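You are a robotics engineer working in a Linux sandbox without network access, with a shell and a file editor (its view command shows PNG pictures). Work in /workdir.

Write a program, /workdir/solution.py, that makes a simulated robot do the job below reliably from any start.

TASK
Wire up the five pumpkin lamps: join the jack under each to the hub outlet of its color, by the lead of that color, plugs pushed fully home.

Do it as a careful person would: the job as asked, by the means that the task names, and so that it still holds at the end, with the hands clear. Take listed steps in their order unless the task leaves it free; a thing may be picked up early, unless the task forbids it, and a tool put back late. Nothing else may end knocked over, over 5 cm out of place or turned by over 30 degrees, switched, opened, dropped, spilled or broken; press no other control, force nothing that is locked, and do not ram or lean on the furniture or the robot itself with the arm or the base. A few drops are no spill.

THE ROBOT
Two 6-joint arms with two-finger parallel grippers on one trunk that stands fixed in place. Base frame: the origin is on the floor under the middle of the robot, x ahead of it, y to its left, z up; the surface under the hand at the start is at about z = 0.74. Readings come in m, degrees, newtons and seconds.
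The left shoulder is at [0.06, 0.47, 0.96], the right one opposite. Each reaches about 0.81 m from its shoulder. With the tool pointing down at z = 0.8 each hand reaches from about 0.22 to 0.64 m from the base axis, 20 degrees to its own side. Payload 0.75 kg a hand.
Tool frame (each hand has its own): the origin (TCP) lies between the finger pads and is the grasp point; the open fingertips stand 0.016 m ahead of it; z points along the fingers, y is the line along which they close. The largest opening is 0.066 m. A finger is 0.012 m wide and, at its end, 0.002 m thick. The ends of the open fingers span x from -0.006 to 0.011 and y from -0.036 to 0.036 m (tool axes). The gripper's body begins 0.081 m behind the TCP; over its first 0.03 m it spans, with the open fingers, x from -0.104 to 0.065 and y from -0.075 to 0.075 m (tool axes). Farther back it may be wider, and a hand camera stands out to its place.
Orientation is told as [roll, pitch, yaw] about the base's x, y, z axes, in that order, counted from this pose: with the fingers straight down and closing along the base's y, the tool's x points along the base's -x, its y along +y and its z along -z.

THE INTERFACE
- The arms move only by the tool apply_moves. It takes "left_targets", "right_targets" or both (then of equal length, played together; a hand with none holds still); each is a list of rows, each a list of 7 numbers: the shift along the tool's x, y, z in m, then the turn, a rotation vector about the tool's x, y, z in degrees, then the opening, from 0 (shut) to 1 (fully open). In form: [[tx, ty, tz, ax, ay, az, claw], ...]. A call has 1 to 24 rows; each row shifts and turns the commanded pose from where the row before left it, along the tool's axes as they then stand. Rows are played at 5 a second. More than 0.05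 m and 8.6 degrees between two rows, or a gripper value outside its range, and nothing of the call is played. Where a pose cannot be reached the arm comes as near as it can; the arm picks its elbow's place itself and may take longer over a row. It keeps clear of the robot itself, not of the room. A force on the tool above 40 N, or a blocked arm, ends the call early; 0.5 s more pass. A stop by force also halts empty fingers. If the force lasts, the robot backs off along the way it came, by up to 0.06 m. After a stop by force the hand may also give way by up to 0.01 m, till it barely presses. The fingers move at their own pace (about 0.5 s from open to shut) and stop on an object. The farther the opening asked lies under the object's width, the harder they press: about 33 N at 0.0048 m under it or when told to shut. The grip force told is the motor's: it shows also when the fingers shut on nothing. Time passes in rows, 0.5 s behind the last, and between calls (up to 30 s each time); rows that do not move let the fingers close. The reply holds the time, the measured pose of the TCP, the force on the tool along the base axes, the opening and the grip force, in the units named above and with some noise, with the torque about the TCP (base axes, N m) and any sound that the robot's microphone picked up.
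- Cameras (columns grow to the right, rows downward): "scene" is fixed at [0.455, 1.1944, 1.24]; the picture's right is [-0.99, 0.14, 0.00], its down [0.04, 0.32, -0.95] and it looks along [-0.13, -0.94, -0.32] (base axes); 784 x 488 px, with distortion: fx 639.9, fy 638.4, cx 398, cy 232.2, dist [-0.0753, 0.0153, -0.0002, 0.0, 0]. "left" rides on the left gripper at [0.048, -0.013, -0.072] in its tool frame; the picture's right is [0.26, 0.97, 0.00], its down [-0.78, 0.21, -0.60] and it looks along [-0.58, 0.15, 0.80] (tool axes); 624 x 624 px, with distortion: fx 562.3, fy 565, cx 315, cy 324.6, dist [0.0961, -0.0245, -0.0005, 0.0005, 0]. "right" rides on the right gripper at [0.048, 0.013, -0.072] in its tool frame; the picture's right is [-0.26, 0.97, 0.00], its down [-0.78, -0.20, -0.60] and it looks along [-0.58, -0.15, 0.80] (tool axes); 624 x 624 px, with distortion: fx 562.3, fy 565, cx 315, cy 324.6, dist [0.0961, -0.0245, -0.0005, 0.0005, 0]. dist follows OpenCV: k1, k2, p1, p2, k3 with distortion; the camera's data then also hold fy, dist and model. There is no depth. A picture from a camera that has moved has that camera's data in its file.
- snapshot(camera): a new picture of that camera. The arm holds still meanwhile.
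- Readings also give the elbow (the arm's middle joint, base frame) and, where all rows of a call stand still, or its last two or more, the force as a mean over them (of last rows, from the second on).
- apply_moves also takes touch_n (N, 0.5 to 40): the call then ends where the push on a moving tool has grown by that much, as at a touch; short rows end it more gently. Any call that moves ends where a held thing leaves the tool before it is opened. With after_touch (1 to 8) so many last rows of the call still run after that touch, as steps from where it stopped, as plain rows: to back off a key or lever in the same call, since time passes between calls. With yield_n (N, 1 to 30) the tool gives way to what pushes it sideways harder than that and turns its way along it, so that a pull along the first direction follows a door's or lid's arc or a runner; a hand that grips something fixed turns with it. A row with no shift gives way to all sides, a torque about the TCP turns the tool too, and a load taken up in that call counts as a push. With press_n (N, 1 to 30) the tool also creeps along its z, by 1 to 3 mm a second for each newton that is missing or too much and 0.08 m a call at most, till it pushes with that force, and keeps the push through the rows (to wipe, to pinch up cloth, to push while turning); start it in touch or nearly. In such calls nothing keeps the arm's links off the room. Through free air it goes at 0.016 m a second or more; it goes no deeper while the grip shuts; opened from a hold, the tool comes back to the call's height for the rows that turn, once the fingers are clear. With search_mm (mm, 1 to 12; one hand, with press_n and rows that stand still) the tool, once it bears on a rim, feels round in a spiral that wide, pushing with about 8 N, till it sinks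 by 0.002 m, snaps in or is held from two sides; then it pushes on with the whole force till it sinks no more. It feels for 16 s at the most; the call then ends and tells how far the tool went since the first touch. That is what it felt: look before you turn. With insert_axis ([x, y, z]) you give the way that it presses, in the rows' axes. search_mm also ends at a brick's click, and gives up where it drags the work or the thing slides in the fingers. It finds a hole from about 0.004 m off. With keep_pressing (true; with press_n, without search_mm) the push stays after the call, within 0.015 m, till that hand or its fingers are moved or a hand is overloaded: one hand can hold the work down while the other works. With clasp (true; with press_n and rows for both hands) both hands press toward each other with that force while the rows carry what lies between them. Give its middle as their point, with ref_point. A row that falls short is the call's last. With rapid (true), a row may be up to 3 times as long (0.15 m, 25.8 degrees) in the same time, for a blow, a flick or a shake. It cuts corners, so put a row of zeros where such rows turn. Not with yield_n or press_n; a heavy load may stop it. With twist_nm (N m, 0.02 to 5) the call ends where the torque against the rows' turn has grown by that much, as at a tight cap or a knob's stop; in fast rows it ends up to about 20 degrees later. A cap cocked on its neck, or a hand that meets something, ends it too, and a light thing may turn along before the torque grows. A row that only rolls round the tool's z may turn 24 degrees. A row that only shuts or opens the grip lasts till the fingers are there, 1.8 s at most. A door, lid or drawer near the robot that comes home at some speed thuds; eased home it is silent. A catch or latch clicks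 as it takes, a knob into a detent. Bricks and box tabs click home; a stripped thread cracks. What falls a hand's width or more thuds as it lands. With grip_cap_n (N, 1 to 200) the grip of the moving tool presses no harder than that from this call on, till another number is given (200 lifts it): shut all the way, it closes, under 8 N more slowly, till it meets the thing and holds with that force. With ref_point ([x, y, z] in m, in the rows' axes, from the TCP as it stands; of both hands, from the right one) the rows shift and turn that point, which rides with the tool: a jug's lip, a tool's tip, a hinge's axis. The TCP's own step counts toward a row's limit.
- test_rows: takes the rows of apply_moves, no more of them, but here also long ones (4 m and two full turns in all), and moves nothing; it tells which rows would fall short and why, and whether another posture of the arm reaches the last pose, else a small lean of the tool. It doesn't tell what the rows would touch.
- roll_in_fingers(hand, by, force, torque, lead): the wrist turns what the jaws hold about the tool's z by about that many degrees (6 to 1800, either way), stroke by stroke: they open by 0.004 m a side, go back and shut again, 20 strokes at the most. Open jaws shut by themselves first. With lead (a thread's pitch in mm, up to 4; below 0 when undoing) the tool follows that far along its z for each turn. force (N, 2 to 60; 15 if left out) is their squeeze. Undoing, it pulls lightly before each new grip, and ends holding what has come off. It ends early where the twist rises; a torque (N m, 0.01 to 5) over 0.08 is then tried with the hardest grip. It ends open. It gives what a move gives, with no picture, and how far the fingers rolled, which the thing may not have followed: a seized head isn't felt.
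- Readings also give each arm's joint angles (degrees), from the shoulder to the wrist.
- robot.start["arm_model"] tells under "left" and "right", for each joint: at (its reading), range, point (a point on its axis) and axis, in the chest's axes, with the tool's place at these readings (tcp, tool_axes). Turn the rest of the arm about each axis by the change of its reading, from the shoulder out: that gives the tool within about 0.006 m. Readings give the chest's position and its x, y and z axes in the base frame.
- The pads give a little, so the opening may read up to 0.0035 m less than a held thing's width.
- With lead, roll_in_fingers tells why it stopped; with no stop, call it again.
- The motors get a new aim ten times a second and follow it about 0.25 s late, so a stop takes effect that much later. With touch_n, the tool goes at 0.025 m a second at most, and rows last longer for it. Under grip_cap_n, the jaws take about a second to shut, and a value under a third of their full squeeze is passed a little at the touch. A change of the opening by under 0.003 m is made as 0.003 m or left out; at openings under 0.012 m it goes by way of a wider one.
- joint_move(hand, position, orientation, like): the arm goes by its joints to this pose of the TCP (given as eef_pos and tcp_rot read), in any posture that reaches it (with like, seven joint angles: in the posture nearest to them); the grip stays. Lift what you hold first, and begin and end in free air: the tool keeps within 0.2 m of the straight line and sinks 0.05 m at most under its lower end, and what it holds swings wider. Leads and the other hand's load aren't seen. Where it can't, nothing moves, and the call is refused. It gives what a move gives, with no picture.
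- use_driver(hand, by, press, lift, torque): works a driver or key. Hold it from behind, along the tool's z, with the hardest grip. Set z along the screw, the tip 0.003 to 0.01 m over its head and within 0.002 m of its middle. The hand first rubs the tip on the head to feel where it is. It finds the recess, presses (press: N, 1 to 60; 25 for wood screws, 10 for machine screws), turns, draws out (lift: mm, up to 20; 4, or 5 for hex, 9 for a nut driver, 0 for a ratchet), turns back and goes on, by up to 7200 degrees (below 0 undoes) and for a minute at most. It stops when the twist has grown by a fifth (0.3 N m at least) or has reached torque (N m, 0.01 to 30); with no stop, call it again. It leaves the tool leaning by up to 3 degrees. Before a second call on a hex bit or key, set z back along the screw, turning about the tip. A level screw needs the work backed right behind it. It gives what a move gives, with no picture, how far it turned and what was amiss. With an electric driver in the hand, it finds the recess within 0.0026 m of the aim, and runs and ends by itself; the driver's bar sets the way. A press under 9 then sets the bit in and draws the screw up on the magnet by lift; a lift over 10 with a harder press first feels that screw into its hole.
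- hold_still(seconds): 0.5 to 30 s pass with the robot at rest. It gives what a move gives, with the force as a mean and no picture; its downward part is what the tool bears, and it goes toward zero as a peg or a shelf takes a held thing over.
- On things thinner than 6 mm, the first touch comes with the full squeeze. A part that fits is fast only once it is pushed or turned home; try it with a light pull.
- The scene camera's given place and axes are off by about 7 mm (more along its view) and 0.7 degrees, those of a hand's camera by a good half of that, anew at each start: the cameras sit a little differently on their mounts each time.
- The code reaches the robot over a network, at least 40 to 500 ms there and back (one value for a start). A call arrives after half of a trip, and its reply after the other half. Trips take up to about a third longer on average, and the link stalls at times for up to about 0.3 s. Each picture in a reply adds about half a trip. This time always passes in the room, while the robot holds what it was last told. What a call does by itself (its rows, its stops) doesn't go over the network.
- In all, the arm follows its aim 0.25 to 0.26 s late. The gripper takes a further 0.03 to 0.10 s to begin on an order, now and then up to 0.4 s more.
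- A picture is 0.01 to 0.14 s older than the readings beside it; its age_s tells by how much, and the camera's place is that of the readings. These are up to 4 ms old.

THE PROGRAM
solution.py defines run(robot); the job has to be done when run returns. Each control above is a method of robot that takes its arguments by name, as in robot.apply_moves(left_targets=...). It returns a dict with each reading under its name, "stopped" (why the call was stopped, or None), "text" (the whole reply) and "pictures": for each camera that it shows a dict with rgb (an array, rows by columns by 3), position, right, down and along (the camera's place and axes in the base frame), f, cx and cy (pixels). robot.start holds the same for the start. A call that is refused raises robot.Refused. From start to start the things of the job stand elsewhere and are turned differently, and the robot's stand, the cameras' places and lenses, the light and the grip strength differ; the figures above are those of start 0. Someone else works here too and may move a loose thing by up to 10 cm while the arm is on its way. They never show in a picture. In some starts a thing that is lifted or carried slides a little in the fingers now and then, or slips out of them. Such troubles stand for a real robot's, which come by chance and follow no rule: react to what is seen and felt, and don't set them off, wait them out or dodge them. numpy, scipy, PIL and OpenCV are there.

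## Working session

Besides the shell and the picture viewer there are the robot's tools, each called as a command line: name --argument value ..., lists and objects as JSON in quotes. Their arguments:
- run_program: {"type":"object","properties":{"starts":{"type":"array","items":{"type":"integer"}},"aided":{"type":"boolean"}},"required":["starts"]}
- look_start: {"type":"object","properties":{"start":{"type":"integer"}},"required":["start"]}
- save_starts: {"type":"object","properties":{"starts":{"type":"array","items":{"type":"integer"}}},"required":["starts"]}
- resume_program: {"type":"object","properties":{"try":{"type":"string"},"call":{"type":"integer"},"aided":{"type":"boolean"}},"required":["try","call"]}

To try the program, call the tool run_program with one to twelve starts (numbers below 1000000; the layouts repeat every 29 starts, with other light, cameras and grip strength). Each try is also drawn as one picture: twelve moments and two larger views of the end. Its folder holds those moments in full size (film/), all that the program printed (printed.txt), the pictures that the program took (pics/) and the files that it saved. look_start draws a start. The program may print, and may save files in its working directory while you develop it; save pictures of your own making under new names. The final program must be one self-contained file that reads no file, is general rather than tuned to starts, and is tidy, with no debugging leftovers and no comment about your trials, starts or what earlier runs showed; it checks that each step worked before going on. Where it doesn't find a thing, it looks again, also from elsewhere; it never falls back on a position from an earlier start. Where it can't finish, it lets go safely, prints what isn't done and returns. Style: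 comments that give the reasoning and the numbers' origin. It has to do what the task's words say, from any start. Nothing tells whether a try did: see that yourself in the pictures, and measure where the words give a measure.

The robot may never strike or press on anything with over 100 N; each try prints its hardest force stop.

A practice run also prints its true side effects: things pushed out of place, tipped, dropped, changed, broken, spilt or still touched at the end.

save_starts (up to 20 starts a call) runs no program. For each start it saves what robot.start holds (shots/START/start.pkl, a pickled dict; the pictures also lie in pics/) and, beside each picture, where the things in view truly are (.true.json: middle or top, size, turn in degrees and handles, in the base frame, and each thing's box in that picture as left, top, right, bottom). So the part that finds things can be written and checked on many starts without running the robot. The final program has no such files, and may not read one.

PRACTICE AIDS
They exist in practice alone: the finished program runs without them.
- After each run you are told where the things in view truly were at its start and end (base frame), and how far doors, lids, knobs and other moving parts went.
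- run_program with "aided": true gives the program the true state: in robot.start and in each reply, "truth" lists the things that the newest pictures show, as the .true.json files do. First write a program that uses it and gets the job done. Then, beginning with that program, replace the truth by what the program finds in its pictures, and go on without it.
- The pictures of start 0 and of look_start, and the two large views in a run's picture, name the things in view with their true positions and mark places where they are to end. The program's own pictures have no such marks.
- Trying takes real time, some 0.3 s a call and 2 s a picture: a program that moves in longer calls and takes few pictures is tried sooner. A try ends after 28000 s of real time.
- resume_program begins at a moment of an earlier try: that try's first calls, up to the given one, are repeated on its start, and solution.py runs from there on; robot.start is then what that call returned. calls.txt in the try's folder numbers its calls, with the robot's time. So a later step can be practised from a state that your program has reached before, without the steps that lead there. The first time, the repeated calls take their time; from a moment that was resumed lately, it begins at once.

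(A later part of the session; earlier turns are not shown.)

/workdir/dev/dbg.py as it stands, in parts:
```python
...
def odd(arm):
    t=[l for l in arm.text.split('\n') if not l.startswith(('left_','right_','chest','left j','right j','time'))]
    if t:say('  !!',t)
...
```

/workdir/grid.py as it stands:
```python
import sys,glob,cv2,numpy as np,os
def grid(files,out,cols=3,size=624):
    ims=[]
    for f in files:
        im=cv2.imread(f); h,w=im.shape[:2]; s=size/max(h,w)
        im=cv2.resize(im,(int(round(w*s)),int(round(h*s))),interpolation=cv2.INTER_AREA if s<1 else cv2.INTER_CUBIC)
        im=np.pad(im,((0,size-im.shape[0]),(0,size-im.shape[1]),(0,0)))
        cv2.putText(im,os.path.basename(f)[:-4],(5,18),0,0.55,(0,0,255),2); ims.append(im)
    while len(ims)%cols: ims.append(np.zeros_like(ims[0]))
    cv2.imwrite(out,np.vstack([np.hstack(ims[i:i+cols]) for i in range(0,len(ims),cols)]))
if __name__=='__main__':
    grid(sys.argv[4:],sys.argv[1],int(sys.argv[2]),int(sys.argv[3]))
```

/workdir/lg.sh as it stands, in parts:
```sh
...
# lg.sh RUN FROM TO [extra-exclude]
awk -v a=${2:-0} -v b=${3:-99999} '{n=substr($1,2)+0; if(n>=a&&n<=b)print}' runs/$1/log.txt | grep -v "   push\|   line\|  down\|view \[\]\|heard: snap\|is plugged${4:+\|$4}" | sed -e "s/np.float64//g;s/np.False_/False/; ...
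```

```bash
cd /workdir; cat src/20_plug.py src/25_close.py
```

```text
# ---------------------------------------------------------------- plugs in pictures

COLOURS = ("white", "yellow", "purple", "orange", "green")
# A plug along its axis, counted from the barrel's front face, measured in calibrated pictures.
PIN_L, PIN_R = 0.010, 0.00275
BARREL_L, BARREL_R = 0.026, 0.006
TAIL_L, TAIL_R = 0.036, (0.0042, 0.0026)
CORD_L, CORD_R = 0.42, 0.0018
LYING_Z = TABLE_Z + BARREL_R


def tints(rgb):
    """log R/G, log B/G and log G: the first two don't change in a shadow."""
    log = np.log(rgb + 3)
    return np.stack([log[..., 0] - log[..., 1], log[..., 2] - log[..., 1], log[..., 1]], -1)


def table_tint(pic, before=None):
    """The bare wood's tint, against which the paints are judged whatever the light and the camera's cast."""
    t = tints(cv2.resize(pic.rgb, None, fx=1 / 6, fy=1 / 6, interpolation=cv2.INTER_AREA)).reshape(-1, 3)
    usual, slack = ([0.18, -0.31], 0.15) if before is None else (before[:2], 0.08)
    t = t[(np.abs(t[:, :2] - usual) < slack).all(1)]
    if len(t):
        t = t[t[:, 2] > np.percentile(t[:, 2], 90) - 0.6]
    return np.median(t, 0) if len(t) > 800 or (before is None and len(t)) else before


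def paint_masks(pic, table):
    """For each colour, how much each pixel looks like it (0 to 1). Relative to the wood, the paints' tints are
    green (-0.6, -0.2), orange (0.5, -0.7), yellow (0, -0.75), purple (0.3, 0.9) and white (-0.12, 0.21)."""
    red, blue, light = np.moveaxis(tints(cv2.GaussianBlur(pic.rgb, (0, 0), 1.0)) - np.float32(table), -1, 0)

    def over(x, level, soft):
        return np.clip((x - level) / soft + 0.5, 0, 1)

    return {
        "green": over(-red, 0.32, 0.25) * over(-blue, -0.15, 0.1) * over(light, -1.9, 0.4),
        "orange": over(red, 0.3, 0.16) * over(-blue, 0.2, 0.25) * over(light, -1.6, 0.4),
        "yellow": over(-blue, 0.42, 0.3) * over(-np.abs(red - 0.02), -0.22, 0.1) * over(light, -1.1, 0.4),
        "purple": over(blue, 0.5, 0.3) * over(red, 0.05, 0.1) * over(light, -2.2, 0.4),
        "white": (over(blue - 0.6 * red, 0.14, 0.12) * over(-blue, -0.45, 0.1) * over(-np.abs(red + 0.1), -0.16, 0.08)
                  * over(light, -0.65, 0.3)),
    }


def direction(yaw, pitch=0.0):
    return np.array([np.cos(yaw) * np.cos(pitch), np.sin(yaw) * np.cos(pitch), np.sin(pitch)])


def plug_frame(face, axis, eye):
    """x along the plug, z toward the eye."""
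    side = unit(np.cross(eye - face, axis))
    return pose(face, np.stack([axis, side, np.cross(axis, side)], 1))


def plug_edges(eye):
    """The painted body's visible edges in the plug's frame: points, their directions, and which of them are on
    the silhouette."""
    def ring(s, r, a):
        return np.stack([s + 0 * a, r * np.sin(a), r * np.cos(a)], 1)

    graze = np.arccos(min(BARREL_R / max(eye[2], 1e-6), 1))
    points, along = [], []
    for a in (-graze, graze):
        s = np.r_[np.linspace(-BARREL_L + 0.002, -0.001, 12), np.linspace(-BARREL_L - 0.001, -TAIL_L + 0.001, 6)]
        points.append(ring(s, np.interp(s, [-TAIL_L, -BARREL_L, -BARREL_L + 1e-4], [*TAIL_R[::-1], BARREL_R]), a + 0 * s))
        along.append(np.tile(-np.sign(a) * EX, (len(s), 1)))
    # An end that faces away shows its upper rim against the ground, one that faces the eye its lower rim; from
    # behind, the upper rims of the tail show as well.
    rims = [(0, BARREL_R, 1, 14, eye[0] < 0), (-BARREL_L + 0.0004, BARREL_R - 0.0003, -1, 14, eye[0] > -BARREL_L),
            (-TAIL_L, TAIL_R[1], -1, 8, eye[0] > -TAIL_L)]
    if eye[0] < -TAIL_L:
        rims += [(-BARREL_L, TAIL_R[0], -1, 8, True), (-TAIL_L, TAIL_R[1], -1, 8, True)]
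    for s, r, out, n, upper in rims:
        a = np.linspace(-1.3, 1.3, n) + (0 if upper else np.pi)
        points.append(ring(s, r, a))
        along.append(np.stack([0 * a, np.cos(a), -np.sin(a)], 1) * out * (1 if upper else -1))
    points, along = np.vstack(points), np.vstack(along)
    steps = np.linspace(-0.02, 0.02, 41)
    near = points[:, None] + unit(points - eye)[:, None] * steps[:, None]
    body = np.interp(near[..., 0], [-0.06, -TAIL_L, -TAIL_L + 1e-4, -BARREL_L, -BARREL_L + 1e-4, -1e-4, 0],
                     [CORD_R + 0.001, CORD_R + 0.001, TAIL_R[1], TAIL_R[0], BARREL_R, BARREL_R, 0])
    outside = np.hypot(near[..., 1], near[..., 2]) > body - 0.0005
    shown = outside[:, steps < 0].all(1)
    return points[shown], along[shown], outside.all(1)[shown]


def edge_pixels(pic, camera, frame, points, along):
    """Where edge points show in the picture, and the edge's normals there (outward on the silhouette)."""
    pixels = pic.project(apply(frame, points), camera)
    return pixels, unit(pic.project(apply(frame, points + 1e-4 * along), camera) - pixels)[:, ::-1] * [-1, 1]


def plug_outline(eye):
    points, along, outer = plug_edges(eye)
    return points[outer], along[outer]


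def resting_height(pitch):
    """Height of the barrel's middle where a plug touches the table with its pin, a rim or its tail. A springy
    cord can hold the tail up, so that the plug stands on its pin."""
    s, r = np.array([PIN_L, 0, -BARREL_L, -TAIL_L]) + BARREL_L / 2, np.array([PIN_R, BARREL_R, BARREL_R, TAIL_R[1]])
    return TABLE_Z + (r * np.cos(pitch) - s * np.sin(pitch)).max()


class Plug:
    """A plug: the middle of its barrel's front face, the way its pin points, and where it was seen from."""

    def __init__(self, colour, face, axis, score=1.0, eye=None):
        self.colour, self.face, self.axis, self.score = colour, face, axis, score
        self.eye = face + EZ if eye is None else eye
        self.middle, self.tail = face - axis * BARREL_L / 2, face - axis * TAIL_L
        self.yaw, self.pitch = np.arctan2(axis[1], axis[0]), np.arcsin(axis[2])
        self.clear = self.middle[2] - resting_height(self.pitch)

    def varied(self, x):
        """(face, axis) with the plug moved along and across, raised, turned and pitched by x. It keeps its distance
        from the table as it pitches, and rises along the line of sight, which one picture leaves open."""
        axis = direction(self.yaw + x[3], self.pitch + x[4])
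        rise = x[2] + resting_height(self.pitch + x[4]) - resting_height(self.pitch)
        sight = self.eye - self.middle
        return self.middle + rot_z(self.yaw)[:, :2] @ x[:2] + sight / sight[2] * rise + axis * BARREL_L / 2, axis


def fit_paint(pic, camera, mask, plug, hidden, spread):
    """Move the plug's silhouette onto the edges of its paint. Its score is the share of them that was found."""
    eye, x = camera[:3, 3], np.zeros(5)
    wide = 0.003 * pic.K[0, 0] / np.linalg.norm(plug.middle - eye)
    for reach in (max(wide, 5), max(wide / 2, 4), 3, 3):
        frame = plug_frame(*plug.varied(x), eye)
        points, along = plug_outline(apply(inverse(frame), eye))
        pixels, normals = edge_pixels(pic, camera, frame, points, along)
        steps = np.arange(-reach, reach + 0.1, 0.5)
        offset, steep = strongest_fall(sample(mask, pixels[:, None] + normals[:, None] * steps[:, None]), steps)
        edges = pixels + normals * offset[:, None]
        open_view = pic.inside(pixels) & (sample(hidden, pixels) < 0.5)
        good = (steep > 0.03) & pic.inside(edges) & open_view
        if reach <= 3:
            # The mask tells which edge is the plug's; the picture itself tells its place more finely.
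            fine = np.arange(-2.5, 2.6, 0.5)
            rgb = sample(pic.rgb, edges[:, None] + normals[:, None] * fine[:, None])
            gap = unit(rgb[:, :2].mean(1) - rgb[:, -2:].mean(1))
            edges += normals * strongest_fall((rgb * gap[:, None]).sum(-1), fine)[0][:, None]

        def residual(y):
            e = ((pic.project(apply(plug_frame(*plug.varied(y), eye), points), camera) - edges) * normals).sum(1)[good]
            return np.r_[e, y / spread], np.r_[np.full(len(e), max(reach / 4, 0.7)), np.full(5, 3.0)]

        x = solve(residual, x, 1e-6, 3)
    hits = (np.abs(residual(x)[0][:-5]) < 1.3).sum()
    return Plug(plug.colour, *plug.varied(x), hits / (0.3 * open_view.sum() + 0.7 * max(len(points), 1)), eye)


def on_plane(pic, camera, pixels, z):
    d = pic.rays(pixels) @ camera[:3, :3].T
    depth = (z - camera[2, 3]) / np.minimum(d[:, 2], -1e-3)
    return camera[:3, 3] + d * depth[:, None], depth


def outline_contrast(pic, camera, mask, face, axis, shifts):
    """Paint just inside less paint just outside of a plug's silhouette, for each shift of the plug."""
    frame = plug_frame(face, axis, camera[:3, 3])
    points, along = plug_outline(apply(inverse(frame), camera[:3, 3]))
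    pixels, normals = edge_pixels(pic, camera, frame, points, along)
    normals *= 0.0017 * pic.K[0, 0] / np.linalg.norm(face - camera[:3, 3])
    cord = pic.project(face - axis * (TAIL_L + np.array([[0.001], [0.003], [0.005]])), camera)
    ahead = pic.project(face + axis * (PIN_L + np.array([[0.003], [0.005], [0.007]])), camera)
    moves = (pic.project(face + shifts, camera) - pic.project(face, camera))[:, None]

    def paint(p):
        p = np.clip(p + moves + 0.5, 0, np.array(mask.shape[::-1]) - 1).astype(int)
        return mask[p[..., 1], p[..., 0]].mean(1)

    return paint(pixels - normals) - paint(pixels + normals) + 0.1 * (paint(cord) - paint(ahead))


def plug_at(pic, camera, colour, mask, pixel, hidden):
    """The plug whose barrel covers the pixel, or None. Most lie level, so a pitched one has to fit clearly better."""
    fits = []
    for pitch in rad([0, -30, -55]):
        spot, best = on_plane(pic, camera, pixel, resting_height(pitch))[0][0], (0.4, None, None)
        for yaw in rad(np.arange(0, 360, 10)):
            axis = direction(yaw, pitch)
            face = spot + axis * BARREL_L / 2
            shifts = lattice(np.arange(-11, 12, 2), [-1.5, 0, 1.5]) / 1000 @ rot_z(yaw)[:, :2].T
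            contrast = outline_contrast(pic, camera, mask, face, axis, shifts)
            if contrast.max() > best[0]:
                best = (contrast.max(), face + shifts[contrast.argmax()], axis)
        if best[1] is not None:
            spread = np.array([0.02, 0.02, 0.004, 0.5, 0.3] if pitch else [0.02, 0.02, 0.0003, 0.5, 0.03])
            fits.append(fit_paint(pic, camera, mask, Plug(colour, *best[1:], eye=camera[:3, 3]), hidden, spread))
            fits[-1].score -= 0.12 * (pitch != 0)
            if fits[-1].score > 0.8:
                break
    return max((plug for plug in fits if plug.score > 0.5), key=lambda plug: plug.score, default=None)


def find_plugs(pic, camera, masks, may_lie_at, hidden):
    """Plugs on the table: spots of paint as thick as a barrel, to which the model is then fitted."""
    plugs = []
    for colour, mask in masks.items():
        # Gloss may pale a stripe along the barrel, so narrow gaps are closed.
        solid = cv2.morphologyEx(np.uint8(mask > 0.5), cv2.MORPH_CLOSE, cv2.getStructuringElement(cv2.MORPH_ELLIPSE, (5, 5)))
        thick = cv2.distanceTransform(np.pad(solid, 1), cv2.DIST_L2, 5)[1:-1, 1:-1]
        v, u = np.nonzero((thick >= cv2.dilate(thick, np.ones((7, 7)))) & (thick > 4))
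        if not len(u):
            continue
        spots, depth = on_plane(pic, camera, np.c_[u, v], LYING_Z)
        ratio = thick[v, u] * depth / (pic.K[0, 0] * BARREL_R)
        tried = []
        for i in np.argsort(-ratio):
            if (0.6 < ratio[i] < 1.6 and may_lie_at(spots[i]) and len(tried) <= 10
                    and all(np.linalg.norm(spots[i] - p) > 0.012 for p in tried)):
                plug = plug_at(pic, camera, colour, mask, [u[i], v[i]], hidden)
                tried.append(spots[i])
                if plug is not None:
                    plugs.append(plug)
                    tried.append(plug.middle)
    plugs.sort(key=lambda p: -p.score)
    return [p for i, p in enumerate(plugs) if all(np.linalg.norm(p.middle - o.middle) > 0.009 for o in plugs[:i])]


# ---------------------------------------------------------------- close views past the fingers

def finger_mask(pic, mount, width, margin=3):
    """1 where a finger fills the picture: the wedge between its back and front edges."""
    mask = np.zeros(pic.rgb.shape[:2], np.uint8)
    (back, tip_back), _, (tip_front, front) = FINGER_EDGES
    share = np.linspace(0, 1.9, 12)[:, None]
    edge = np.vstack([(tip_back + share * (back - tip_back))[::-1], tip_front + share * (front - tip_front)])
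    for side in (-1, 1):
        p = pic.project((edge + [0, width / 2, 0]) * [1, side, 1], mount)
        far = [p[-1] + 9 * (p[-1] - p[-3]), [312 + 3000 * side, 3000], p[0] + 9 * (p[0] - p[2])]
        cv2.fillPoly(mask, [np.int32(np.vstack([p, far]))], 1)
    return cv2.dilate(mask, np.ones((2 * margin + 1,) * 2, np.uint8))


def plug_mask(pic, camera, face, axis, margin=0.001):
    """1 where a plug and the first stretch of its cord show."""
    mask = np.zeros(pic.rgb.shape[:2], np.uint8)
    frame = plug_frame(face, axis, camera[:3, 3])
    for a, b, r in ((0, PIN_L, PIN_R), (-BARREL_L, 0, BARREL_R), (-TAIL_L - 0.02, -BARREL_L, TAIL_R[0])):
        rims = np.vstack([RING * (r + margin) / RING_R + [s, 0, 0] for s in (a - margin, b + margin)])
        cv2.fillPoly(mask, [cv2.convexHull(np.int32(pic.project(apply(frame, rims), camera)))], 1)
    return mask


HOLE_R = 0.0032  # the dark middle of a ring


def fit_rings(pic, camera, fixture, hidden, spread):
    """The shift of the fixture (in its own axes) that lays the visible arcs of all rings and holes on their
    edges in the picture. Gives the shift, and for each slot the number of edge points that agree."""
    light = np.log(cv2.GaussianBlur(pic.rgb, (0, 0), 0.7) + 8)
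    slot = np.repeat(np.arange(len(SLOTS)), 2 * len(RING))
    outer = np.tile(np.repeat([True, False], len(RING)), len(SLOTS))
    radial = np.tile(RING / RING_R, (2 * len(SLOTS), 1))
    points = SLOTS[slot] + radial * np.where(outer, RING_R, HOLE_R)[:, None]
    eye = inverse(fixture) @ camera
    x = np.zeros(3)
    for reach in (14, 8, 4, 3):
        pixels = pic.project(points + x, eye)
        tangent = unit(pic.project(points + x + 1e-4 * np.cross(EX, radial), eye) - pixels + 1e-9)
        normals = tangent[:, ::-1] * [-1, 1]
        normals *= np.sign((normals * (pic.project(points + x + 1e-4 * radial, eye) - pixels)).sum(1))[:, None]
        steps = np.arange(-reach, reach + 0.1, 0.5)
        line = pixels[:, None] + normals[:, None] * steps[:, None]
        # A ring is lighter than its ground, and its hole darker than the ring, in the strongest channel at least.
        profiles = sample(light, line).max(-1) * np.where(outer, 1, -1)[:, None]
        offset, steep = strongest_fall(profiles, steps)
        edges = pixels + normals * offset[:, None]
        good = ((steep > 0.03) & pic.inside(edges, 3) & (sample(hidden, edges) == 0) & (sample(hidden, pixels) == 0)
                & ((points - eye[:3, 3]) @ eye[:3, 2] > 0.05) & (outer | (reach < 10)))

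        def residual(y):
            e = ((pic.project(points[good] + y, eye) - edges[good]) * normals[good]).sum(1)
            return np.r_[e, y / spread], np.r_[np.full(len(e), max(reach / 5, 0.7)), np.full(3, 1e3)]

        x = solve(residual, x, 1e-6, 4)
    e = residual(x)[0][:-3]
    return x, np.bincount(slot[good][np.abs(e) < 1.5], minlength=len(SLOTS))


def edge_strength(pic):
    """For 8 directions of the normal, how much each pixel looks like a sharp edge in any colour (0 to 1).
    Close up, shade and the light thrown back by the table spoil the paints' tints, but not their edges."""
    light = np.log(cv2.GaussianBlur(pic.rgb, (0, 0), 1.2) + 25)
    du, dv = (cv2.Sobel(light, cv2.CV_32F, *order, scale=1 / 8) for order in ((1, 0), (0, 1)))
    layers = []
    for a in np.arange(8) * np.pi / 8:
        c, s = np.float32([np.cos(a), np.sin(a)])
        across = np.linalg.norm(du * c + dv * s, axis=2) - np.linalg.norm(dv * c - du * s, axis=2)
        layers.append(np.clip(across / 0.04, 0, 1))
    return np.array(layers)


def fit_close(pic, camera, place, turns, slides, spread, covered):
    """Lay the plug's model, place(x) -> (face, axis), on the picture's edges. Each of the values `turns` of x is
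    tried with all `slides`, which only shift the plug, and the best few are refined. x is kept near 0 by its
    spread; covered(points) tells which points something may hide. Gives x and the share of edges that was found."""
    eye, size = camera[:3, 3], np.array(pic.rgb.shape[1::-1])
    light = np.log(cv2.GaussianBlur(pic.rgb, (0, 0), 0.8) + 25)
    rough = np.array([cv2.GaussianBlur(cv2.dilate(layer, np.ones((3, 3))), (0, 0), 2) for layer in edge_strength(pic)])

    def model(x):
        frame = plug_frame(*place(x), eye)
        points, along, _ = plug_edges(apply(inverse(frame), eye))
        pixels, normals = edge_pixels(pic, camera, frame, points, along)
        shown = ~covered(apply(frame, points)) & pic.inside(pixels, 4)
        return points[shown], pixels[shown], normals[shown], shown.sum() / max(len(shown), 1)

    def unlikely(x):
        return 0.004 * ((x / spread) ** 2).sum(-1)

    def slid(x):
        _, pixels, normals, share = model(x)
        face = place(x)[0]
        shifts = slides[:, :3] @ [place(x + step)[0] - face for step in np.eye(5)[:3]]
        moves = pic.project(face + shifts, camera) - pic.project(face, camera)
        u, v = np.moveaxis(np.clip(pixels + moves[:, None] + 0.5, 0, size - 1).astype(int), -1, 0)
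        layer = np.round(np.arctan2(normals[:, 1], normals[:, 0]) * 8 / np.pi).astype(int) % 8
        merit = rough[layer, v, u].sum(1) / max(len(pixels), 1) * min(share / 0.6, 1) - unlikely(x + slides)
        return merit.max(), x + slides[merit.argmax()]

    def refine(x):
        for reach in (7, 5, 3, 3):
            points, pixels, normals, share = model(x)
            if share < 0.3:
                return x, 0.0
            steps = np.arange(-reach - 1, reach + 1.1, 0.5)
            line = pixels[:, None] + normals[:, None] * steps[:, None]
            beside = (normals[:, ::-1] * [-1, 1])[:, None]
            profiles = np.mean([sample(light, line + beside * k) for k in (-1.5, 0, 1.5)], 0)
            sharp = np.linalg.norm(np.gradient(profiles, 0.5, axis=1), axis=2)
            peak = (sharp[:, 1:-1] >= sharp[:, :-2]) & (sharp[:, 1:-1] >= sharp[:, 2:])
            i, k = np.arange(len(sharp)), 1 + (peak * np.sqrt(sharp[:, 1:-1]) * np.exp(-(steps[1:-1] / reach) ** 2)).argmax(1)
            a, b, c = sharp[i, k - 1], sharp[i, k], sharp[i, k + 1]
            edges = pixels + normals * (steps[k] + 0.5 * (a - c) / np.minimum(2 * (a - 2 * b + c), -1e-9))[:, None]
            weight = np.clip(b / 0.02 - 0.6, 0, 1) * peak.any(1)  # grain alone reaches about 0.012 a pixel

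            def residual(y):
                e = ((pic.project(apply(plug_frame(*place(y), eye), points), camera) - edges) * normals).sum(1)
                return np.r_[np.clip(e, -20, 20) * weight, y / spread], np.r_[np.full(len(e), reach / 2.5), np.full(5, 3.0)]

            x = solve(residual, x, 1e-6, 3)
        return x, (weight * (np.abs(residual(x)[0][:-5]) < 1.6)).mean() * min(share / 0.6, 1)

    starts = sorted(map(slid, turns), key=lambda start: -start[0])
    return max((refine(x) for _, x in starts[:8]), key=lambda fit: fit[1] - unlikely(fit[0]))


def fit_loose(pic, camera, plug, hidden):
    """A plug measured from close by. It was known to about 3 mm across the line of sight; only if it isn't found
    so are other heights and pitches searched, and the other way round, and those have to fit clearly better."""
    def fit(guess, heights, yaws, pitches, spread):
        span = np.linspace(-2.4, 2.4, 21) * spread[0]
        x, score = fit_close(pic, camera, guess.varied, lattice(0, 0, heights, rad(yaws), pitches), lattice(span, span, 0, 0, 0),
                             np.array(spread), lambda points: sample(hidden, pic.project(points, camera)) > 0)
        return Plug(plug.colour, *guess.varied(x), score, camera[:3, 3])

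    near = fit(plug, [0, 0.002], [-6, 0, 6], rad([-4, 0, 4]), [0.003, 0.003, 0.0012, 0.1, 0.04])
    if near.score > 0.85:
        return near
    back = -direction(plug.yaw)
    others = [fit(plug, np.array([0, 0.007, 0.015, 0.025]) - plug.clear, np.arange(-18, 19, 6),
                  rad(np.arange(-70, 21, 5)) - plug.pitch, [0.003, 0.003, 0.008, 0.15, 0.4]),
              fit(Plug(plug.colour, np.r_[plug.middle[:2], LYING_Z] + back * BARREL_L / 2, back, eye=plug.eye),
                  [0, 0.002], np.arange(-18, 19, 6), 0, [0.005, 0.005, 0.0012, 0.15, 0.04])]
    return max([near, *others], key=lambda p: p.score + 0.08 * (p is near))


def shown_colour(pic, camera, plug, table):
    """The paint that clearly covers the barrel in the picture, or None in too much shade or gloss."""
    frame = plug_frame(plug.middle, plug.axis, camera[:3, 3])
    pixels = pic.project(apply(frame, lattice(np.linspace(-0.01, 0.01, 9), np.linspace(-0.004, 0.004, 5), 0)), camera)
    return next((colour for colour, mask in paint_masks(pic, table).items() if sample(mask, pixels).mean() > 0.7), None)


PINCH_Z = 0.0145  # the fingers lean inward, so they bear on a barrel just behind their ends


def held_pose(face, axis):
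    """A held plug's frame in the tool's: x along the pin, y across the jaws, z toward the wrist."""
    y = unit(EY - axis * axis[1]) * -np.sign(axis[0])
    return pose(face, np.stack([axis, y, np.cross(axis, y)], 1))


def behind_fingers(points, eye, width):
    """Which points of the tool's frame a finger hides from the eye. Its inner face slopes outward by 1 in 11."""
    x, y, z = np.moveaxis(points[:, None] + (eye - points)[:, None] * np.linspace(0.02, 0.7, 35)[:, None], -1, 0)
    low, high, outer = (np.interp(z, FINGER[:, 0], FINGER[:, k]) for k in (1, 2, 3))
    out = np.abs(y) - width / 2
    return ((z < FINGER[-1, 0]) & (x > low) & (x < high) & (out > (FINGER[-1, 0] - z) / 11) & (out < outer)).any(1)


def fit_held(pic, mount, width, held):
    """Where the plug now sits in the fingers, starting from `held`. Between the fingertips it can slide and pivot
    about the line of the pinch, so those are searched widely. Gives (pose, score)."""
    face, (axis, side, up) = held[:3, 3], held[:3, :3].T
    lever = np.clip((face - [0.003, 0, PINCH_Z]) @ axis, 0.003, BARREL_L)

    def place(x):
        turned = turn(side * x[3] + up * x[4]) @ axis
        return face - axis * lever + side * x[1] + up * x[2] + turned * (lever + x[0]), turned

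    turns = lattice(np.arange(-8, 9, 4) / 1000, 0, 0, rad(np.arange(-30, 31, 2.5)), 0)
    slides = lattice([-0.001, 0.001], 0, np.arange(-4, 5.1, 0.5) / 1000, 0, 0)
    x, score = fit_close(pic, mount, place, turns, slides, np.array([0.004, 0.0006, 0.002, 0.15, 0.02]),
                         lambda points: behind_fingers(points, mount[:3, 3], width))
    return held_pose(*place(x)), score


PUMPKIN_MIDDLE, PUMPKIN_R = np.array([0.068, 0, 0.072]), 0.048  # from its jack; the radius is that of its height


def glows(pic, camera, middle):
    """A pumpkin's holes are lighter than its skin when it is lit, else darker. Gloss makes a few light spots too."""
    scale = pic.K[0, 0] / np.linalg.norm(middle - camera[:3, 3])
    centre, smooth = pic.project(middle, camera), cv2.GaussianBlur(pic.rgb, (0, 0), 1.2)

    def spots(channel, test):
        skin = cv2.medianBlur(np.uint8(channel), 2 * int(0.008 * scale) + 1)
        _, _, stats, places = cv2.connectedComponentsWithStats(np.uint8(test((channel + 5) / (skin + 5.0))))
        size, fill = np.sqrt(stats[:, 4]) / scale, stats[:, 4] / (stats[:, 2] * stats[:, 3] + 1)
        return ((size > 0.003) & (size < 0.009) & (fill > 0.55) & (np.linalg.norm(places - centre, axis=1) < PUMPKIN_R * scale)).sum()

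    light, dark = spots(smooth.min(2), lambda ratio: ratio > 1.12), spots(smooth.max(2), lambda ratio: ratio < 0.6)
    say("  lamp", light, dark)  #dbg
    return light >= 4 and dark <= 2
```

```bash
cd /workdir; grep -m3 "stops so far" runs/023_start4/log.txt | cut -c1-600; sed -i "s/'right j','time'))\]/'right j','time')) and 'stops so far' not in l]/" dev/dbg.py; grep -n "def odd" -A3 dev/dbg.py; sed -i 's/|is plugged/|stops so far\\|is plugged/' lg.sh; cat lg.sh; ./lg.sh 023_start4 0 9999 | grep -v "view\|rings\|held\|  seen\|width" | head -100
```

```text
[1014]   !! ['stops so far: 1, the hardest at 40 N', 'stopped in row 1 (right hand): the force on the tool passed its limit at 40 N (the readings are from after the stop); the commanded pose is now the measured one']
[1015]   !! ['stops so far: 1, the hardest at 40 N']
[1016]   !! ['stops so far: 1, the hardest at 40 N']
20:def odd(arm):
21-    t=[l for l in arm.text.split('\n') if not l.startswith(('left_','right_','chest','left j','right j','time')) and 'stops so far' not in l]
22-    if t:say('  !!',t)
23-_OWN=('Wiring','Station','Table','Arm','Calibration','Chain','Plug','Grasp')
#!/bin/bash
# lg.sh RUN FROM TO [extra-exclude]
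awk -v a=${2:-0} -v b=${3:-99999} '{n=substr($1,2)+0; if(n>=a&&n<=b)print}' runs/$1/log.txt | grep -v "   push\|   line\|  down\|view \[\]\|heard: snap\|stops so far\|is plugged${4:+\|$4}" | sed -e "s/np.float64//g;s/np.False_/False/;s/array//;s/the commanded pose is now the measured one//;s/(the readings are from after the stop)//" | cut -c1-170
[43] calibrated left 2 [7, 7, 8, 7, 8, 4, 3, 6, 2, 3, 2] [0.5 0.  0. ] [ 0.   0.5 -0.3 -1.7  0.7 -3. ] [ 0.  -0.   1.3  6.7 -2.3 -3.3] rms 0.6101706668721031
[85] calibrated right 2 [7, 6, 8, 7, 7, 3, 5, 6, 3, 4, 2] [0.5 0.  0. ] [ 0.3 -0.  -0.7  1.  -0.9  3. ] [-0.2 -1.1 -3.1 -1.6  3.2  0. ] rms 0.520928591600225
[85] ['white', 'yellow', 'purple', 'orange', 'green', 'yellow', 'purple', 'white', 'green', 'orange']
[104] mark t=131 []
[104] == slot 2 purple outlet (p(359.7,-8.1,746.1,-124,0|1.00), 'left', ([-0.8,  0. ,  0.6]), 'lean 0', True)
[148]    end [8.1 0.1 2.1] True [-20.3   7.2  -4.1]
[151] mark t=194 [2]
[154] == slot 4 green outlet (g(457.1,241.0,746.1,-85,0|1.00), 'left', ([-0.8,  0. ,  0.6]), 'lean 0', True)
[190]    end [ 7.7 -0.3  0.7] True [-14.1   9.3   4.6]
[193] mark t=253 [2, 4]
[197] == slot 0 white outlet (w(294.5,-106.3,746.0,105,-0|0.93), 'right', ([-0.8,  0. ,  0.6]), 'lean 0', True)
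[236]    end [8.6 1.4 2.4] True [-15.9  -3.   -2.7]
[239] mark t=316 [0, 2, 4]
[246] == slot 8 green jack (g(460.0,177.5,746.1,10,0|1.00), 'left', ([-0.8,  0. ,  0.6]), 'lean 0', True)
[278]    end [6.3 0.1 1.1] True [-13.4   6.5   3.2]
[281] mark t=371 [0, 2, 4, 8]
[289] == slot 6 purple jack (p(394.3,-32.4,746.1,-126,0|1.00), 'left', ([-1. ,  0. ,  0.3]), 'lean 8', False)
[299]   spot p(331.4,-80.0,746.0,-60,0|1.00) 0.8097380058257729
[305] mark t=416 [0, 2, 4, 8]
[313] == slot 6 purple jack (p(321.0,-86.2,746.1,-109,0|0.98), 'left', ([-0.8,  0. ,  0.6]), 'lean 0', False)
[323]   spot p(351.4,-140.0,746.0,-80,0|1.00) 0.40335611172516933
[331] mark t=463 [0, 2, 4, 8]
[335] == slot 6 purple jack (p(352.4,-141.6,746.0,-85,-0|0.96), 'right', ([-0.8,  0. ,  0.6]), 'lean 0', True)
[369]    end [9.2 0.9 0.3] True [-16.4  -5.5   0.6]
[372] mark t=516 [0, 2, 4, 6, 8]
[376] == slot 1 yellow outlet (y(308.6,365.6,746.0,83,-0|0.91), 'left', ([-0.8,  0. ,  0.6]), 'lean 0', True)
[416]    end [7.8 0.7 1.5] True [-20.1  14.8  -0.2]
[419] mark t=577 [0, 1, 2, 4, 6, 8]
[426] == slot 3 orange outlet (o(315.9,-408.4,746.0,-121,-0|0.97), 'right', ([-0.8,  0. ,  0.6]), 'lean 0', True)
[462]    end [8.7 0.5 1. ] True [-11.7  -1.6  -4.6]
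[465] mark t=638 [0, 1, 2, 3, 4, 6, 8]
[472] == slot 7 white jack (w(251.7,-97.3,746.0,76,-0|0.86), 'right', ([-1.,  0.,  0.]), 'lean 8', False)
[482]   spot w(331.4,-40.0,746.0,100,0|1.00) 0.6615225139073617
[488] mark t=678 [0, 1, 2, 3, 4, 6, 8]
[492] == slot 7 white jack (w(331.6,-37.8,746.0,99,-0|0.92), 'right', ([-0.8,  0. ,  0.6]), 'lean 0', True)
[530]    end [8.  0.5 1.7] True [-15.7  -5.5  -1.7]
[533] mark t=741 [0, 1, 2, 3, 4, 6, 7, 8]
[544] == slot 5 yellow jack (y(267.6,323.7,746.0,80,-0|0.51), 'left', ([-1. ,  0. ,  0.3]), 'lean 8', False)
[555]   spot y(391.4,100.0,746.0,80,0|1.00) 0.5360051323141592
[560] mark t=788 [0, 1, 2, 3, 4, 6, 7, 8]
[563] == slot 5 yellow jack (y(411.6,112.2,746.0,65,-0|0.98), 'right', ([-0.8,  0. ,  0.6]), 'lean 0', True)
[610]    end [13.9  2.   4. ] False [-26.6  -0.2  -3. ]
[614] mark t=858 [0, 1, 2, 3, 4, 6, 7, 8]
[652] == slot 5 yellow jack None
[652]   tow [ 506.  -258.   741.8] y(479.5,-243.8,741.8,153,0|1.00) [-118.6    8.     0. ] ('right', (-0.3490658503988659), False)
[666] PRINT Setback: the fingers missed the yellow cord.
[667] mark t=930 [0, 1, 2, 3, 4, 6, 7, 8]
[706] == slot 5 yellow jack None
[706]   tow [ 510.  -258.   741.8] y(465.8,-235.5,741.8,150,0|1.00) [-124.6   20.     0. ] ('right', (0.0), False)
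[720] PRINT Setback: the fingers missed the yellow cord.
[721] mark t=1006 [0, 1, 2, 3, 4, 6, 7, 8]
[733] == slot 9 orange jack (o(300.3,-334.2,746.0,-100,-0|0.91), 'right', ([-0.8,  0. ,  0.6]), 'lean 0', False)
[742]   spot o(411.4,100.0,746.0,40,0|1.00) 0.9275963222482048
[747] mark t=1057 [0, 1, 2, 3, 4, 6, 7, 8]
[755] == slot 9 orange jack (o(350.3,104.5,746.1,127,0|0.97), 'right', ([-0.8,  0. ,  0.6]), 'lean -8', False)
[764]   spot o(351.4,140.0,746.0,80,0|1.00) 0.8673134603857549
[772] mark t=1103 [0, 1, 2, 3, 4, 6, 7, 8]
[780] == slot 9 orange jack (o(343.4,140.5,746.0,116,-0|0.96), 'right', ([-0.8,  0. ,  0.6]), 'lean -15', False)
[791]   spot o(351.4,120.0,746.0,80,0|1.00) 0.8022541779498931
[798] mark t=1150 [0, 1, 2, 3, 4, 6, 7, 8]
[806] == slot 9 orange jack (o(337.7,124.1,746.0,121,-0|0.96), 'right', ([-0.8,  0. ,  0.6]), 'lean -8', False)
[816]   spot o(331.4,160.0,746.0,80,0|1.00) 0.876822472302438
[823] mark t=1196 [0, 1, 2, 3, 4, 6, 7, 8]
[827] == slot 9 orange jack (o(321.0,158.0,746.0,119,-0|0.97), 'left', ([-0.8,  0. ,  0.6]), 'lean 15', True)
[831] PRINT Setback: the orange plug needs another grip.
[832] mark t=1213 [0, 1, 2, 3, 4, 6, 7, 8]
[836] == slot 9 orange jack (o(321.8,157.8,746.3,119,0|1.00), 'left', ([-1. ,  0. ,  0.3]), 'lean 8', False)
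[846]   spot o(411.4,260.0,746.0,80,0|1.00) 0.1306775794192649
[853] mark t=1251 [0, 1, 2, 3, 4, 6, 7, 8]
[856] == slot 9 orange jack (o(389.4,214.0,746.1,107,0|1.00), 'left', ([-0.8,  0. ,  0.6]), 'lean 0', True)
[871] PRINT Setback: the orange plug slipped out of the fingers.
[872] mark t=1279 [0, 1, 2, 3, 4, 6, 7, 8]
[910] == slot 5 yellow jack None
[910]   tow [ 502.  -246.   741.8] y(479.3,-222.3,741.8,134,-0|1.00) [-114.6   32.     0. ] ('right', (-0.3490658503988659), False)
[925] PRINT Setback: the fingers missed the yellow cord.
[926] mark t=1350 [0, 1, 2, 3, 4, 6, 7, 8]
[930] == slot 9 orange jack (o(449.2,183.2,746.7,73,-27|0.85), 'left', ([-0.8,  0. ,  0.6]), 'lean 0', True)
[945] PRINT Setback: the plug didn't go into the orange jack.
[946]   spot o(411.4,320.0,746.0,80,0|1.00) 0.25269784089488917
[953] mark t=1392 [0, 1, 2, 3, 4, 6, 7, 8]
[956] == slot 9 orange jack (o(432.6,251.8,746.3,66,1|0.94), 'left', ([-0.8,  0. ,  0.6]), 'lean 0', True)
[960] PRINT Setback: the orange plug is not where it was seen.
[961] mark t=1408 [0, 1, 2, 3, 4, 6, 7, 8]
[999] == slot 5 yellow jack None
[999]   tow [ 502.  -246.   741.8] y(468.2,-211.6,741.8,133,0|1.00) [-124.6   -0.     0. ] ('right', (-0.3490658503988659), False)
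[1014] PRINT Setback: the right arm was stopped: stopped in row 1 (right hand): the force on the tool passed its limit at 40 N ; .
[1015] mark t=1477 [0, 1, 2, 3, 4, 6, 7, 8]
[1019] == slot 9 orange jack (o(435.3,209.2,746.3,61,1|0.96), 'left', ([-0.8,  0. ,  0.6]), 'lean 0', True)
[1023] PRINT Setback: the orange plug is not where it was seen.
[1024] mark t=1496 [0, 1, 2, 3, 4, 6, 7, 8]
[1062] == slot 5 yellow jack None
[1062]   tow [ 504.  -250.   741.8] y(452.5,-207.6,741.8,133,0|1.00) [-128.6   -4.     0. ] ('right', (0.0), False)
[1076] PRINT Setback: the right arm was stopped: stopped in row 1 (right hand): the force on the tool passed its limit at 40 N ; .
[1078] mark t=1565 [0, 1, 2, 3, 4, 6, 7, 8]
[1089] == slot 9 orange jack (o(442.6,206.8,746.3,55,1|0.96), 'left', ([-1. ,  0. ,  0.3]), 'lean 0', False)
[1102]   spot o(411.4,320.0,746.0,60,0|1.00) 0.19336397865822647
[1111] mark t=1621 [0, 1, 2, 3, 4, 6, 7, 8]
[1114] == slot 9 orange jack (o(402.3,259.2,746.4,74,1|1.00), 'left', ([-0.8,  0. ,  0.6]), 'lean 0', True)
[1128] PRINT Setback: the plug didn't go into the orange jack.
[1129]   spot o(411.4,320.0,746.0,80,0|1.00) 0.0686357177241475
```

```bash
cd /workdir; awk '{n=substr($1,2)+0; if(n>=560&&n<=615)print}' runs/023_start4/log.txt | cut -c1-150; cat pics.py; ls runs/023_start4 | head -50
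```

```text
[560] mark t=788 [0, 1, 2, 3, 4, 6, 7, 8]
[563] view [y(411.6,112.2,746.0,65,-0|0.98)]
[563] == slot 5 yellow jack (y(411.6,112.2,746.0,65,-0|0.98), 'right', array([-0.8,  0. ,  0.6]), 'lean 0', True)
[568]   seen y(410.1,110.4,745.7,65,-0|1.00) was y(411.6,112.2,746.0,65,-0|0.98) yellow
[572]   down [-0.6  1.7 -0.7] [ 3.3  4.8 -0.3]
[573]   width 0.011
[576]   held [0.8 0.1 1.5] [-0.  -3.1  0.3] bite 5.6 score 0.96 w 0.0110
[580]   held [-0.8  0.4  2.2] [-0.  -2.9  0.2] bite 6.4 score 0.92 w 0.0110
[580]   rings [-2.1  1.1  0.8] [ 0  0  0  0  0 30  0  0  0  0] lean -7 [ 35.2  24.6 107.  -45.8  34.6  64.7]
[581]    line [-6.  -1.1 -0.3]
[582]    line [-7.5 -0.3 -1.4]
[583]    line [-6.4  0.4 -0.7]
[583]    push [-6.4  0.4 -0.7] 0.0 [-4.7 -2.8  0.4] 0.011
[584]    push [-5.9  0.1 -0.3] -0.2 [-4.5 -3.2  0. ] 0.011
[585]    push [-3.6 -0.5  0.1] -0.8 [-3.9 -2.1  0.8] 0.011
[586]    push [-3.2  0.1 -1.1] 0.1 [-4.8 -2.   0.5] 0.011
[587]    push [-2.4 -0.  -0.4] -0.6 [-4.1 -3.  -0.2] 0.011
[588]    push [-0.5  0.3  1. ] 1.1 [-5.8 -3.  -0.1] 0.011
[589]    push [-0.1  0.4  0.7] -0.0 [-4.7 -1.3  0.9] 0.011
[590]    push [ 1.6 -0.6  1.1] 0.0 [-4.7 -2.8  1.3] 0.011
[591]    push [ 1.3 -0.8 -0.9] -0.0 [-4.7 -2.6  0.2] 0.011
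[592]    push [ 2.5 -0.2 -0. ] 1.5 [-6.2 -2.2 -0.9] 0.011
[593]    push [ 2.6 -0.2 -0. ] 4.1 [-8.8 -2.8 -2.1] 0.011
[594]    push [3.2 0.3 0. ] 3.7 [-8.4 -1.5 -1.7] 0.011
[595]    push [ 3.5  0.3 -0. ] 4.8 [-9.5 -2.9 -2.4] 0.011
[596]    push [3.7 0.3 0. ] 6.4 [-11.1  -3.   -4.6] 0.011
[597]    push [3.9 0.2 0.1] 8.5 [-13.2  -3.9  -4.7] 0.011
[598]    push [4.2 0.3 0.1] 12.1 [-16.8  -4.5  -5.9] 0.011
[599]    push [5.5 0.3 0.4] 8.4 [-13.1  -1.4  -5.7] 0.011
[600]    push [5.8 0.4 0.4] 10.1 [-14.8  -2.1  -7.1] 0.011
[601]    push [6.3 0.6 0.9] 11.9 [-16.6  -0.2  -6. ] 0.011
[602]    push [6.5 0.6 1.1] 14.3 [-19.   -1.2  -6.3] 0.011
[603]    push [7.2 0.8 1.3] 18.3 [-23.   -4.   -5.1] 0.011
[604]    push [7.3 0.9 1.4] 20.8 [-25.5  -3.8  -6.1] 0.011
[605]    push [7.6 1.1 1.6] 20.7 [-25.4  -1.9  -3.7] 0.011
[606]    push [8.6 1.3 2.5] 22.4 [-27.1  -2.9  -4.3] 0.011
[607]    push [9.1 1.5 2.6] 23.9 [-28.6  -2.6  -4.3] 0.011
[608]    push [9.7 1.5 2.4] 26.0 [-30.7  -2.5  -2.7] 0.011
[609]    push [11.1  1.7  3.2] 24.4 [-29.1  -1.7  -3. ] 0.011
[610]    push [13.9  2.   4. ] 21.9 [-26.6  -0.2  -3. ] 0.0113
[610]    end [13.9  2.   4. ] False [-26.6  -0.2  -3. ]
[612]   !! ['stopped in row 8 (right hand): the held thing left the tool; the commanded pose is now the measured one']
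[612] PRINT Setback: the right arm was stopped: stopped in row 8 (right hand): the held thing left the tool; the commanded pose is now the measured on
[614] mark t=858 [0, 1, 2, 3, 4, 6, 7, 8]
"""pics.py RUN COLS SIZE call... : montage of the snapshots at (or just before) these calls"""
import sys,glob,re,os
from grid import grid
def table(run):
    d=glob.glob('/workdir/runs/%s*'%run)[0]
    calls=[int(re.match(r'\s*(\d+)',l).group(1)) for l in open(d+'/calls.txt') if 'snapshot' in l]
    files=[f for f in sorted(glob.glob(d+'/pics/*.png'),key=lambda f:int(os.path.basename(f).split('_')[0])) if not os.path.basename(f).startswith('000')]
    return dict(zip(calls[len(calls)-len(files):],files))
def at(run,call):
    t=table(run);return t[max(c for c in t if c<=int(call))]
if __name__=='__main__':
    grid([at(sys.argv[1],c) for c in sys.argv[4:]],'/workdir/viz/g.png',int(sys.argv[2]),int(sys.argv[3]))
calls.txt
film
film.png
log.txt
pics
printed.txt
solution.py
state_1015.pkl
state_1024.pkl
state_104.pkl
state_1078.pkl
state_1111.pkl
state_1135.pkl
state_1186.pkl
state_1196.pkl
state_1204.pkl
state_151.pkl
state_193.pkl
state_239.pkl
state_281.pkl
state_305.pkl
state_331.pkl
state_372.pkl
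state_419.pkl
state_465.pkl
state_488.pkl
state_533.pkl
state_560.pkl
state_614.pkl
state_667.pkl
state_721.pkl
state_747.pkl
state_772.pkl
state_798.pkl
state_823.pkl
state_832.pkl
state_853.pkl
state_872.pkl
state_926.pkl
state_953.pkl
state_961.pkl
```

```bash
cd /workdir; python3 pics.py 023_start4 3 520 563 576 580 620 755 871; for s in 4 5 6 7 8 9 10 11 12 13; do echo "start $s"; grep "   end" runs/023_start$s/log.txt | cut -c1-80; done
```

```text
start 4
[148]    end [8.1 0.1 2.1] True [-20.3   7.2  -4.1]
[190]    end [ 7.7 -0.3  0.7] True [-14.1   9.3   4.6]
[236]    end [8.6 1.4 2.4] True [-15.9  -3.   -2.7]
[278]    end [6.3 0.1 1.1] True [-13.4   6.5   3.2]
[369]    end [9.2 0.9 0.3] True [-16.4  -5.5   0.6]
[416]    end [7.8 0.7 1.5] True [-20.1  14.8  -0.2]
[462]    end [8.7 0.5 1. ] True [-11.7  -1.6  -4.6]
[530]    end [8.  0.5 1.7] True [-15.7  -5.5  -1.7]
[610]    end [13.9  2.   4. ] False [-26.6  -0.2  -3. ]
start 5
[144]    end [7.7 0.3 0.1] True [-18.6  -8.8  -2. ]
[187]    end [ 9.4 -0.2 -0. ] True [-13.6   4.6  -0.2]
[228]    end [ 9.3 -0.8  0.1] True [-17.4   8.9   1. ]
[292]    end [6.3 0.  0.4] True [-18.8  -8.4  -0.3]
[331]    end [ 6.5 -0.3 -0.1] True [-12.    5.3   1.3]
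[383]    end [8.5 0.1 0.2] True [-12.    8.6   2.8]
[429]    end [ 7.7 -0.8  1.7] True [-16.   -6.2  -2. ]
[477]    end [ 7.9 -0.2  2.3] True [-22.3 -12.1  -0.8]
[545]    end [ 9.3  0.2 -0.1] True [-13.   -3.7   0.1]
[618]    end [10.3 -0.3  1.4] True [-18.7   6.1  -2.6]
start 6
[147]    end [8.1 1.5 3.3] True [-15.1  -4.8  -2.7]
[194]    end [ 8.3 -0.7  0.6] True [-13.1   6.3   0.6]
[238]    end [ 8.3 -0.8  2.3] True [-17.1   4.2  -1.3]
[285]    end [ 8.   0.  -0.1] True [-13.1   3.9  -4.7]
[340]    end [7.1 0.3 2.9] True [-20.5   6.8  -4.6]
[393]    end [9.2 0.2 1.7] True [-23.3 -11.2   3.6]
[441]    end [ 8.5 -0.6  2.1] True [-19.    7.3  -7.8]
[519]    end [7.7 0.3 1.3] True [-21.7  -9.9  -3. ]
[585]    end [ 9.3 -0.1  0.3] True [-14.3   3.8   1.8]
[669]    end [14.8  1.6  2.2] False [-29.3  -7.3   3.8]
[725]    end [10.5  0.2 -0.7] True [-12.2  -3.9  -4.8]
start 7
[144]    end [ 9.3 -0.1  1.5] True [-15.9  -4.2  -0.1]
[192]    end [ 9.4 -0.   0.6] True [-14.4  11.8   3.5]
[232]    end [-0.  -0.6  0.5] False [-18.4   8.5   8.6]
[257]    end [ 7.  -0.7  0.8] True [-19.7  10.8   3. ]
[299]    end [7.7 0.2 0.7] True [-12.6  -6.5   0.2]
[343]    end [9.6 0.  0.8] True [-20.5  -9.3   0.3]
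[416]    end [ 9.3 -0.5  0.3] True [-17.8  -8.1   2.5]
[488]    end [ 8.6 -0.4  0.5] True [-18.3  12.2   2.5]
[529]    end [7.8 0.5 1. ] True [-16.6 -10.3   4.5]
[1211]    end [8.2 0.  0.4] True [-13.6  -3.    1.2]
[1400]    end [ 9.3 -0.5  1.7] True [-18.2   5.5  -2.5]
start 8
[150]    end [ 8.9 -0.2  0.1] True [-13.8  -3.9  -2. ]
[194]    end [ 8.2 -0.1  0.5] True [-15.6  11.3   5.1]
[234]    end [ 8.6 -0.5  0.9] True [-17.6   9.9   3.4]
[308]    end [11.2 -0.1  0.2] True [-19.1  -7.4  -4.8]
[349]    end [ 6.7 -0.6  0.6] True [-16.4   9.1   2.4]
[390]    end [ 9.7 -0.3 -0.1] True [-14.3  -7.7  -0.1]
[434]    end [7.5 0.1 0.7] True [-10.7   4.6  -0.3]
[474]    end [7.5 0.2 0.9] True [-13.7  -6.6   2.8]
[543]    end [ 9.4 -0.5  0.8] True [-16.7   4.3   0.3]
[611]    end [ 9.6  0.2 -0.2] True [-13.   -0.5   1.3]
[742]    end [ 9.  -0.3 -0.3] True [-12.7   3.7  -0.7]
start 9
[160]    end [ 7.7 -0.1  0.4] True [-19.6  -9.1   2.1]
[208]    end [ 8.2 -1.   1.1] True [-25.4   9.4  -2.5]
[256]    end [ 9.2 -0.7  1.9] True [-24.2   8.4  -1.5]
[320]    end [ 6.1 -1.   0.2] True [-20.    7.5   9.1]
[388]    end [10.9 -0.5  0.1] True [-18.3 -10.    1.4]
[427]    end [ 8.5 -0.1  0.4] True [-14.2 -11.6   3.6]
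[474]    end [ 7.9 -0.3  0.5] True [-13.1   3.2  -2.8]
[515]    end [ 8.  -0.1  0.2] True [-15.7  -9.7  -0.4]
[587]    end [ 8.5 -0.3 -0.1] True [-13.5   4.4  -1.5]
[654]    end [ 7.9 -0.4 -0. ] True [-15.   -4.8  -0.5]
start 10
[141]    end [10.2 -0.   1.5] True [-20.9  14.8   2.2]
[185]    end [7.5 0.8 0.2] True [-13.9  -5.8  -2.7]
[226]    end [ 8.3 -0.3  0.4] True [-13.3   7.7   2.8]
[267]    end [8.  1.  1.3] True [-18.1  -7.2   0.3]
[311]    end [ 8.6 -0.8  2. ] True [-24.    8.6  -1.1]
[357]    end [9.  0.2 0.5] True [-13.9   7.7  -3.6]
[402]    end [8.2 0.  1. ] True [-13.4  -5.2  -1.7]
[478]    end [6.5 0.7 0.8] True [-14.2  -8.2   2. ]
[548]    end [ 9.5 -0.2 -0.2] True [-15.8   4.2  -3. ]
[615]    end [ 9.3  0.1 -0.9] True [-14.7  -3.8  -4.3]
start 11
[142]    end [ 7.5 -0.3  0.8] True [-12.9   5.   -0.2]
[188]    end [10.6  0.3  2.7] True [-18.8  -4.1  -5. ]
[229]    end [ 6.2 -0.3  0.7] True [-14.3   5.3  -0.6]
[300]    end [12.  -0.3  0.4] True [-14.6  -6.9  -2.2]
[341]    end [6.6 0.3 3.2] True [-21.1  -8.9   0.7]
[505]    end [ 9.8 -0.1  0.6] True [-15.5  -8.9   2.6]
[548]    end [ 9.7 -0.1  0.3] True [-16.4  -9.7   1.1]
[601]    end [ 8.2 -0.   1.9] True [-24.7 -11.7   2.6]
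[673]    end [10.5 -0.  -0.1] True [-18.5  -4.4   2. ]
[740]    end [ 7.4 -0.4  0.6] True [-12.1   3.2  -1.3]
start 12
[139]    end [6.9 0.7 0.4] True [-13.2  -6.6   2.2]
[180]    end [ 8.6 -0.8  0.7] True [-15.8   8.6  -0.2]
[248]    end [ 7.3 -0.6  0.7] True [-13.1   6.7   3.8]
[289]    end [8.3 0.7 0.6] True [-13.8  -7.3  -1.1]
[333]    end [6.3 0.8 0.2] True [-13.5  -5.4   0.4]
[380]    end [ 9.  -0.3  2.2] True [-18.    6.9  -1.1]
[429]    end [ 9.1 -0.   1.1] True [-19.9  -6.1  -5.2]
[478]    end [ 6.7 -0.1  2.8] True [-17.5  -7.5  -1. ]
[585]    end [10.2  0.8  1. ] True [-18.2  -4.4  -1.8]
[659]    end [ 8.2 -0.6  0.3] True [-15.1   4.3  -3. ]
[787]    end [ 8.6 -1.   0.6] True [-14.9   4.8  -2.8]
start 13
[135]    end [ 8.5 -0.4  0.1] True [-16.    9.9   0.6]
[178]    end [9.9 0.7 1.6] True [-13.2  -4.2   0.1]
[221]    end [8.4 0.5 1.1] True [-19.   -7.6   0.7]
[270]    end [10.6  1.1  2. ] True [-28.4  -8.8   3.1]
[322]    end [6.3 0.4 2.7] True [-15.1   4.5  -3.3]
[364]    end [10.1  0.2  0.7] True [-18.9 -11.4   1.3]
[432]    end [10.4 -0.2  0.7] True [-16.7  -5.1  -0.3]
[723]    end [7.1 0.1 1. ] True [-15.8   5.1  -4.7]
[792]    end [9.  0.7 0.5] True [-17.3  -2.2  -0.7]
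```

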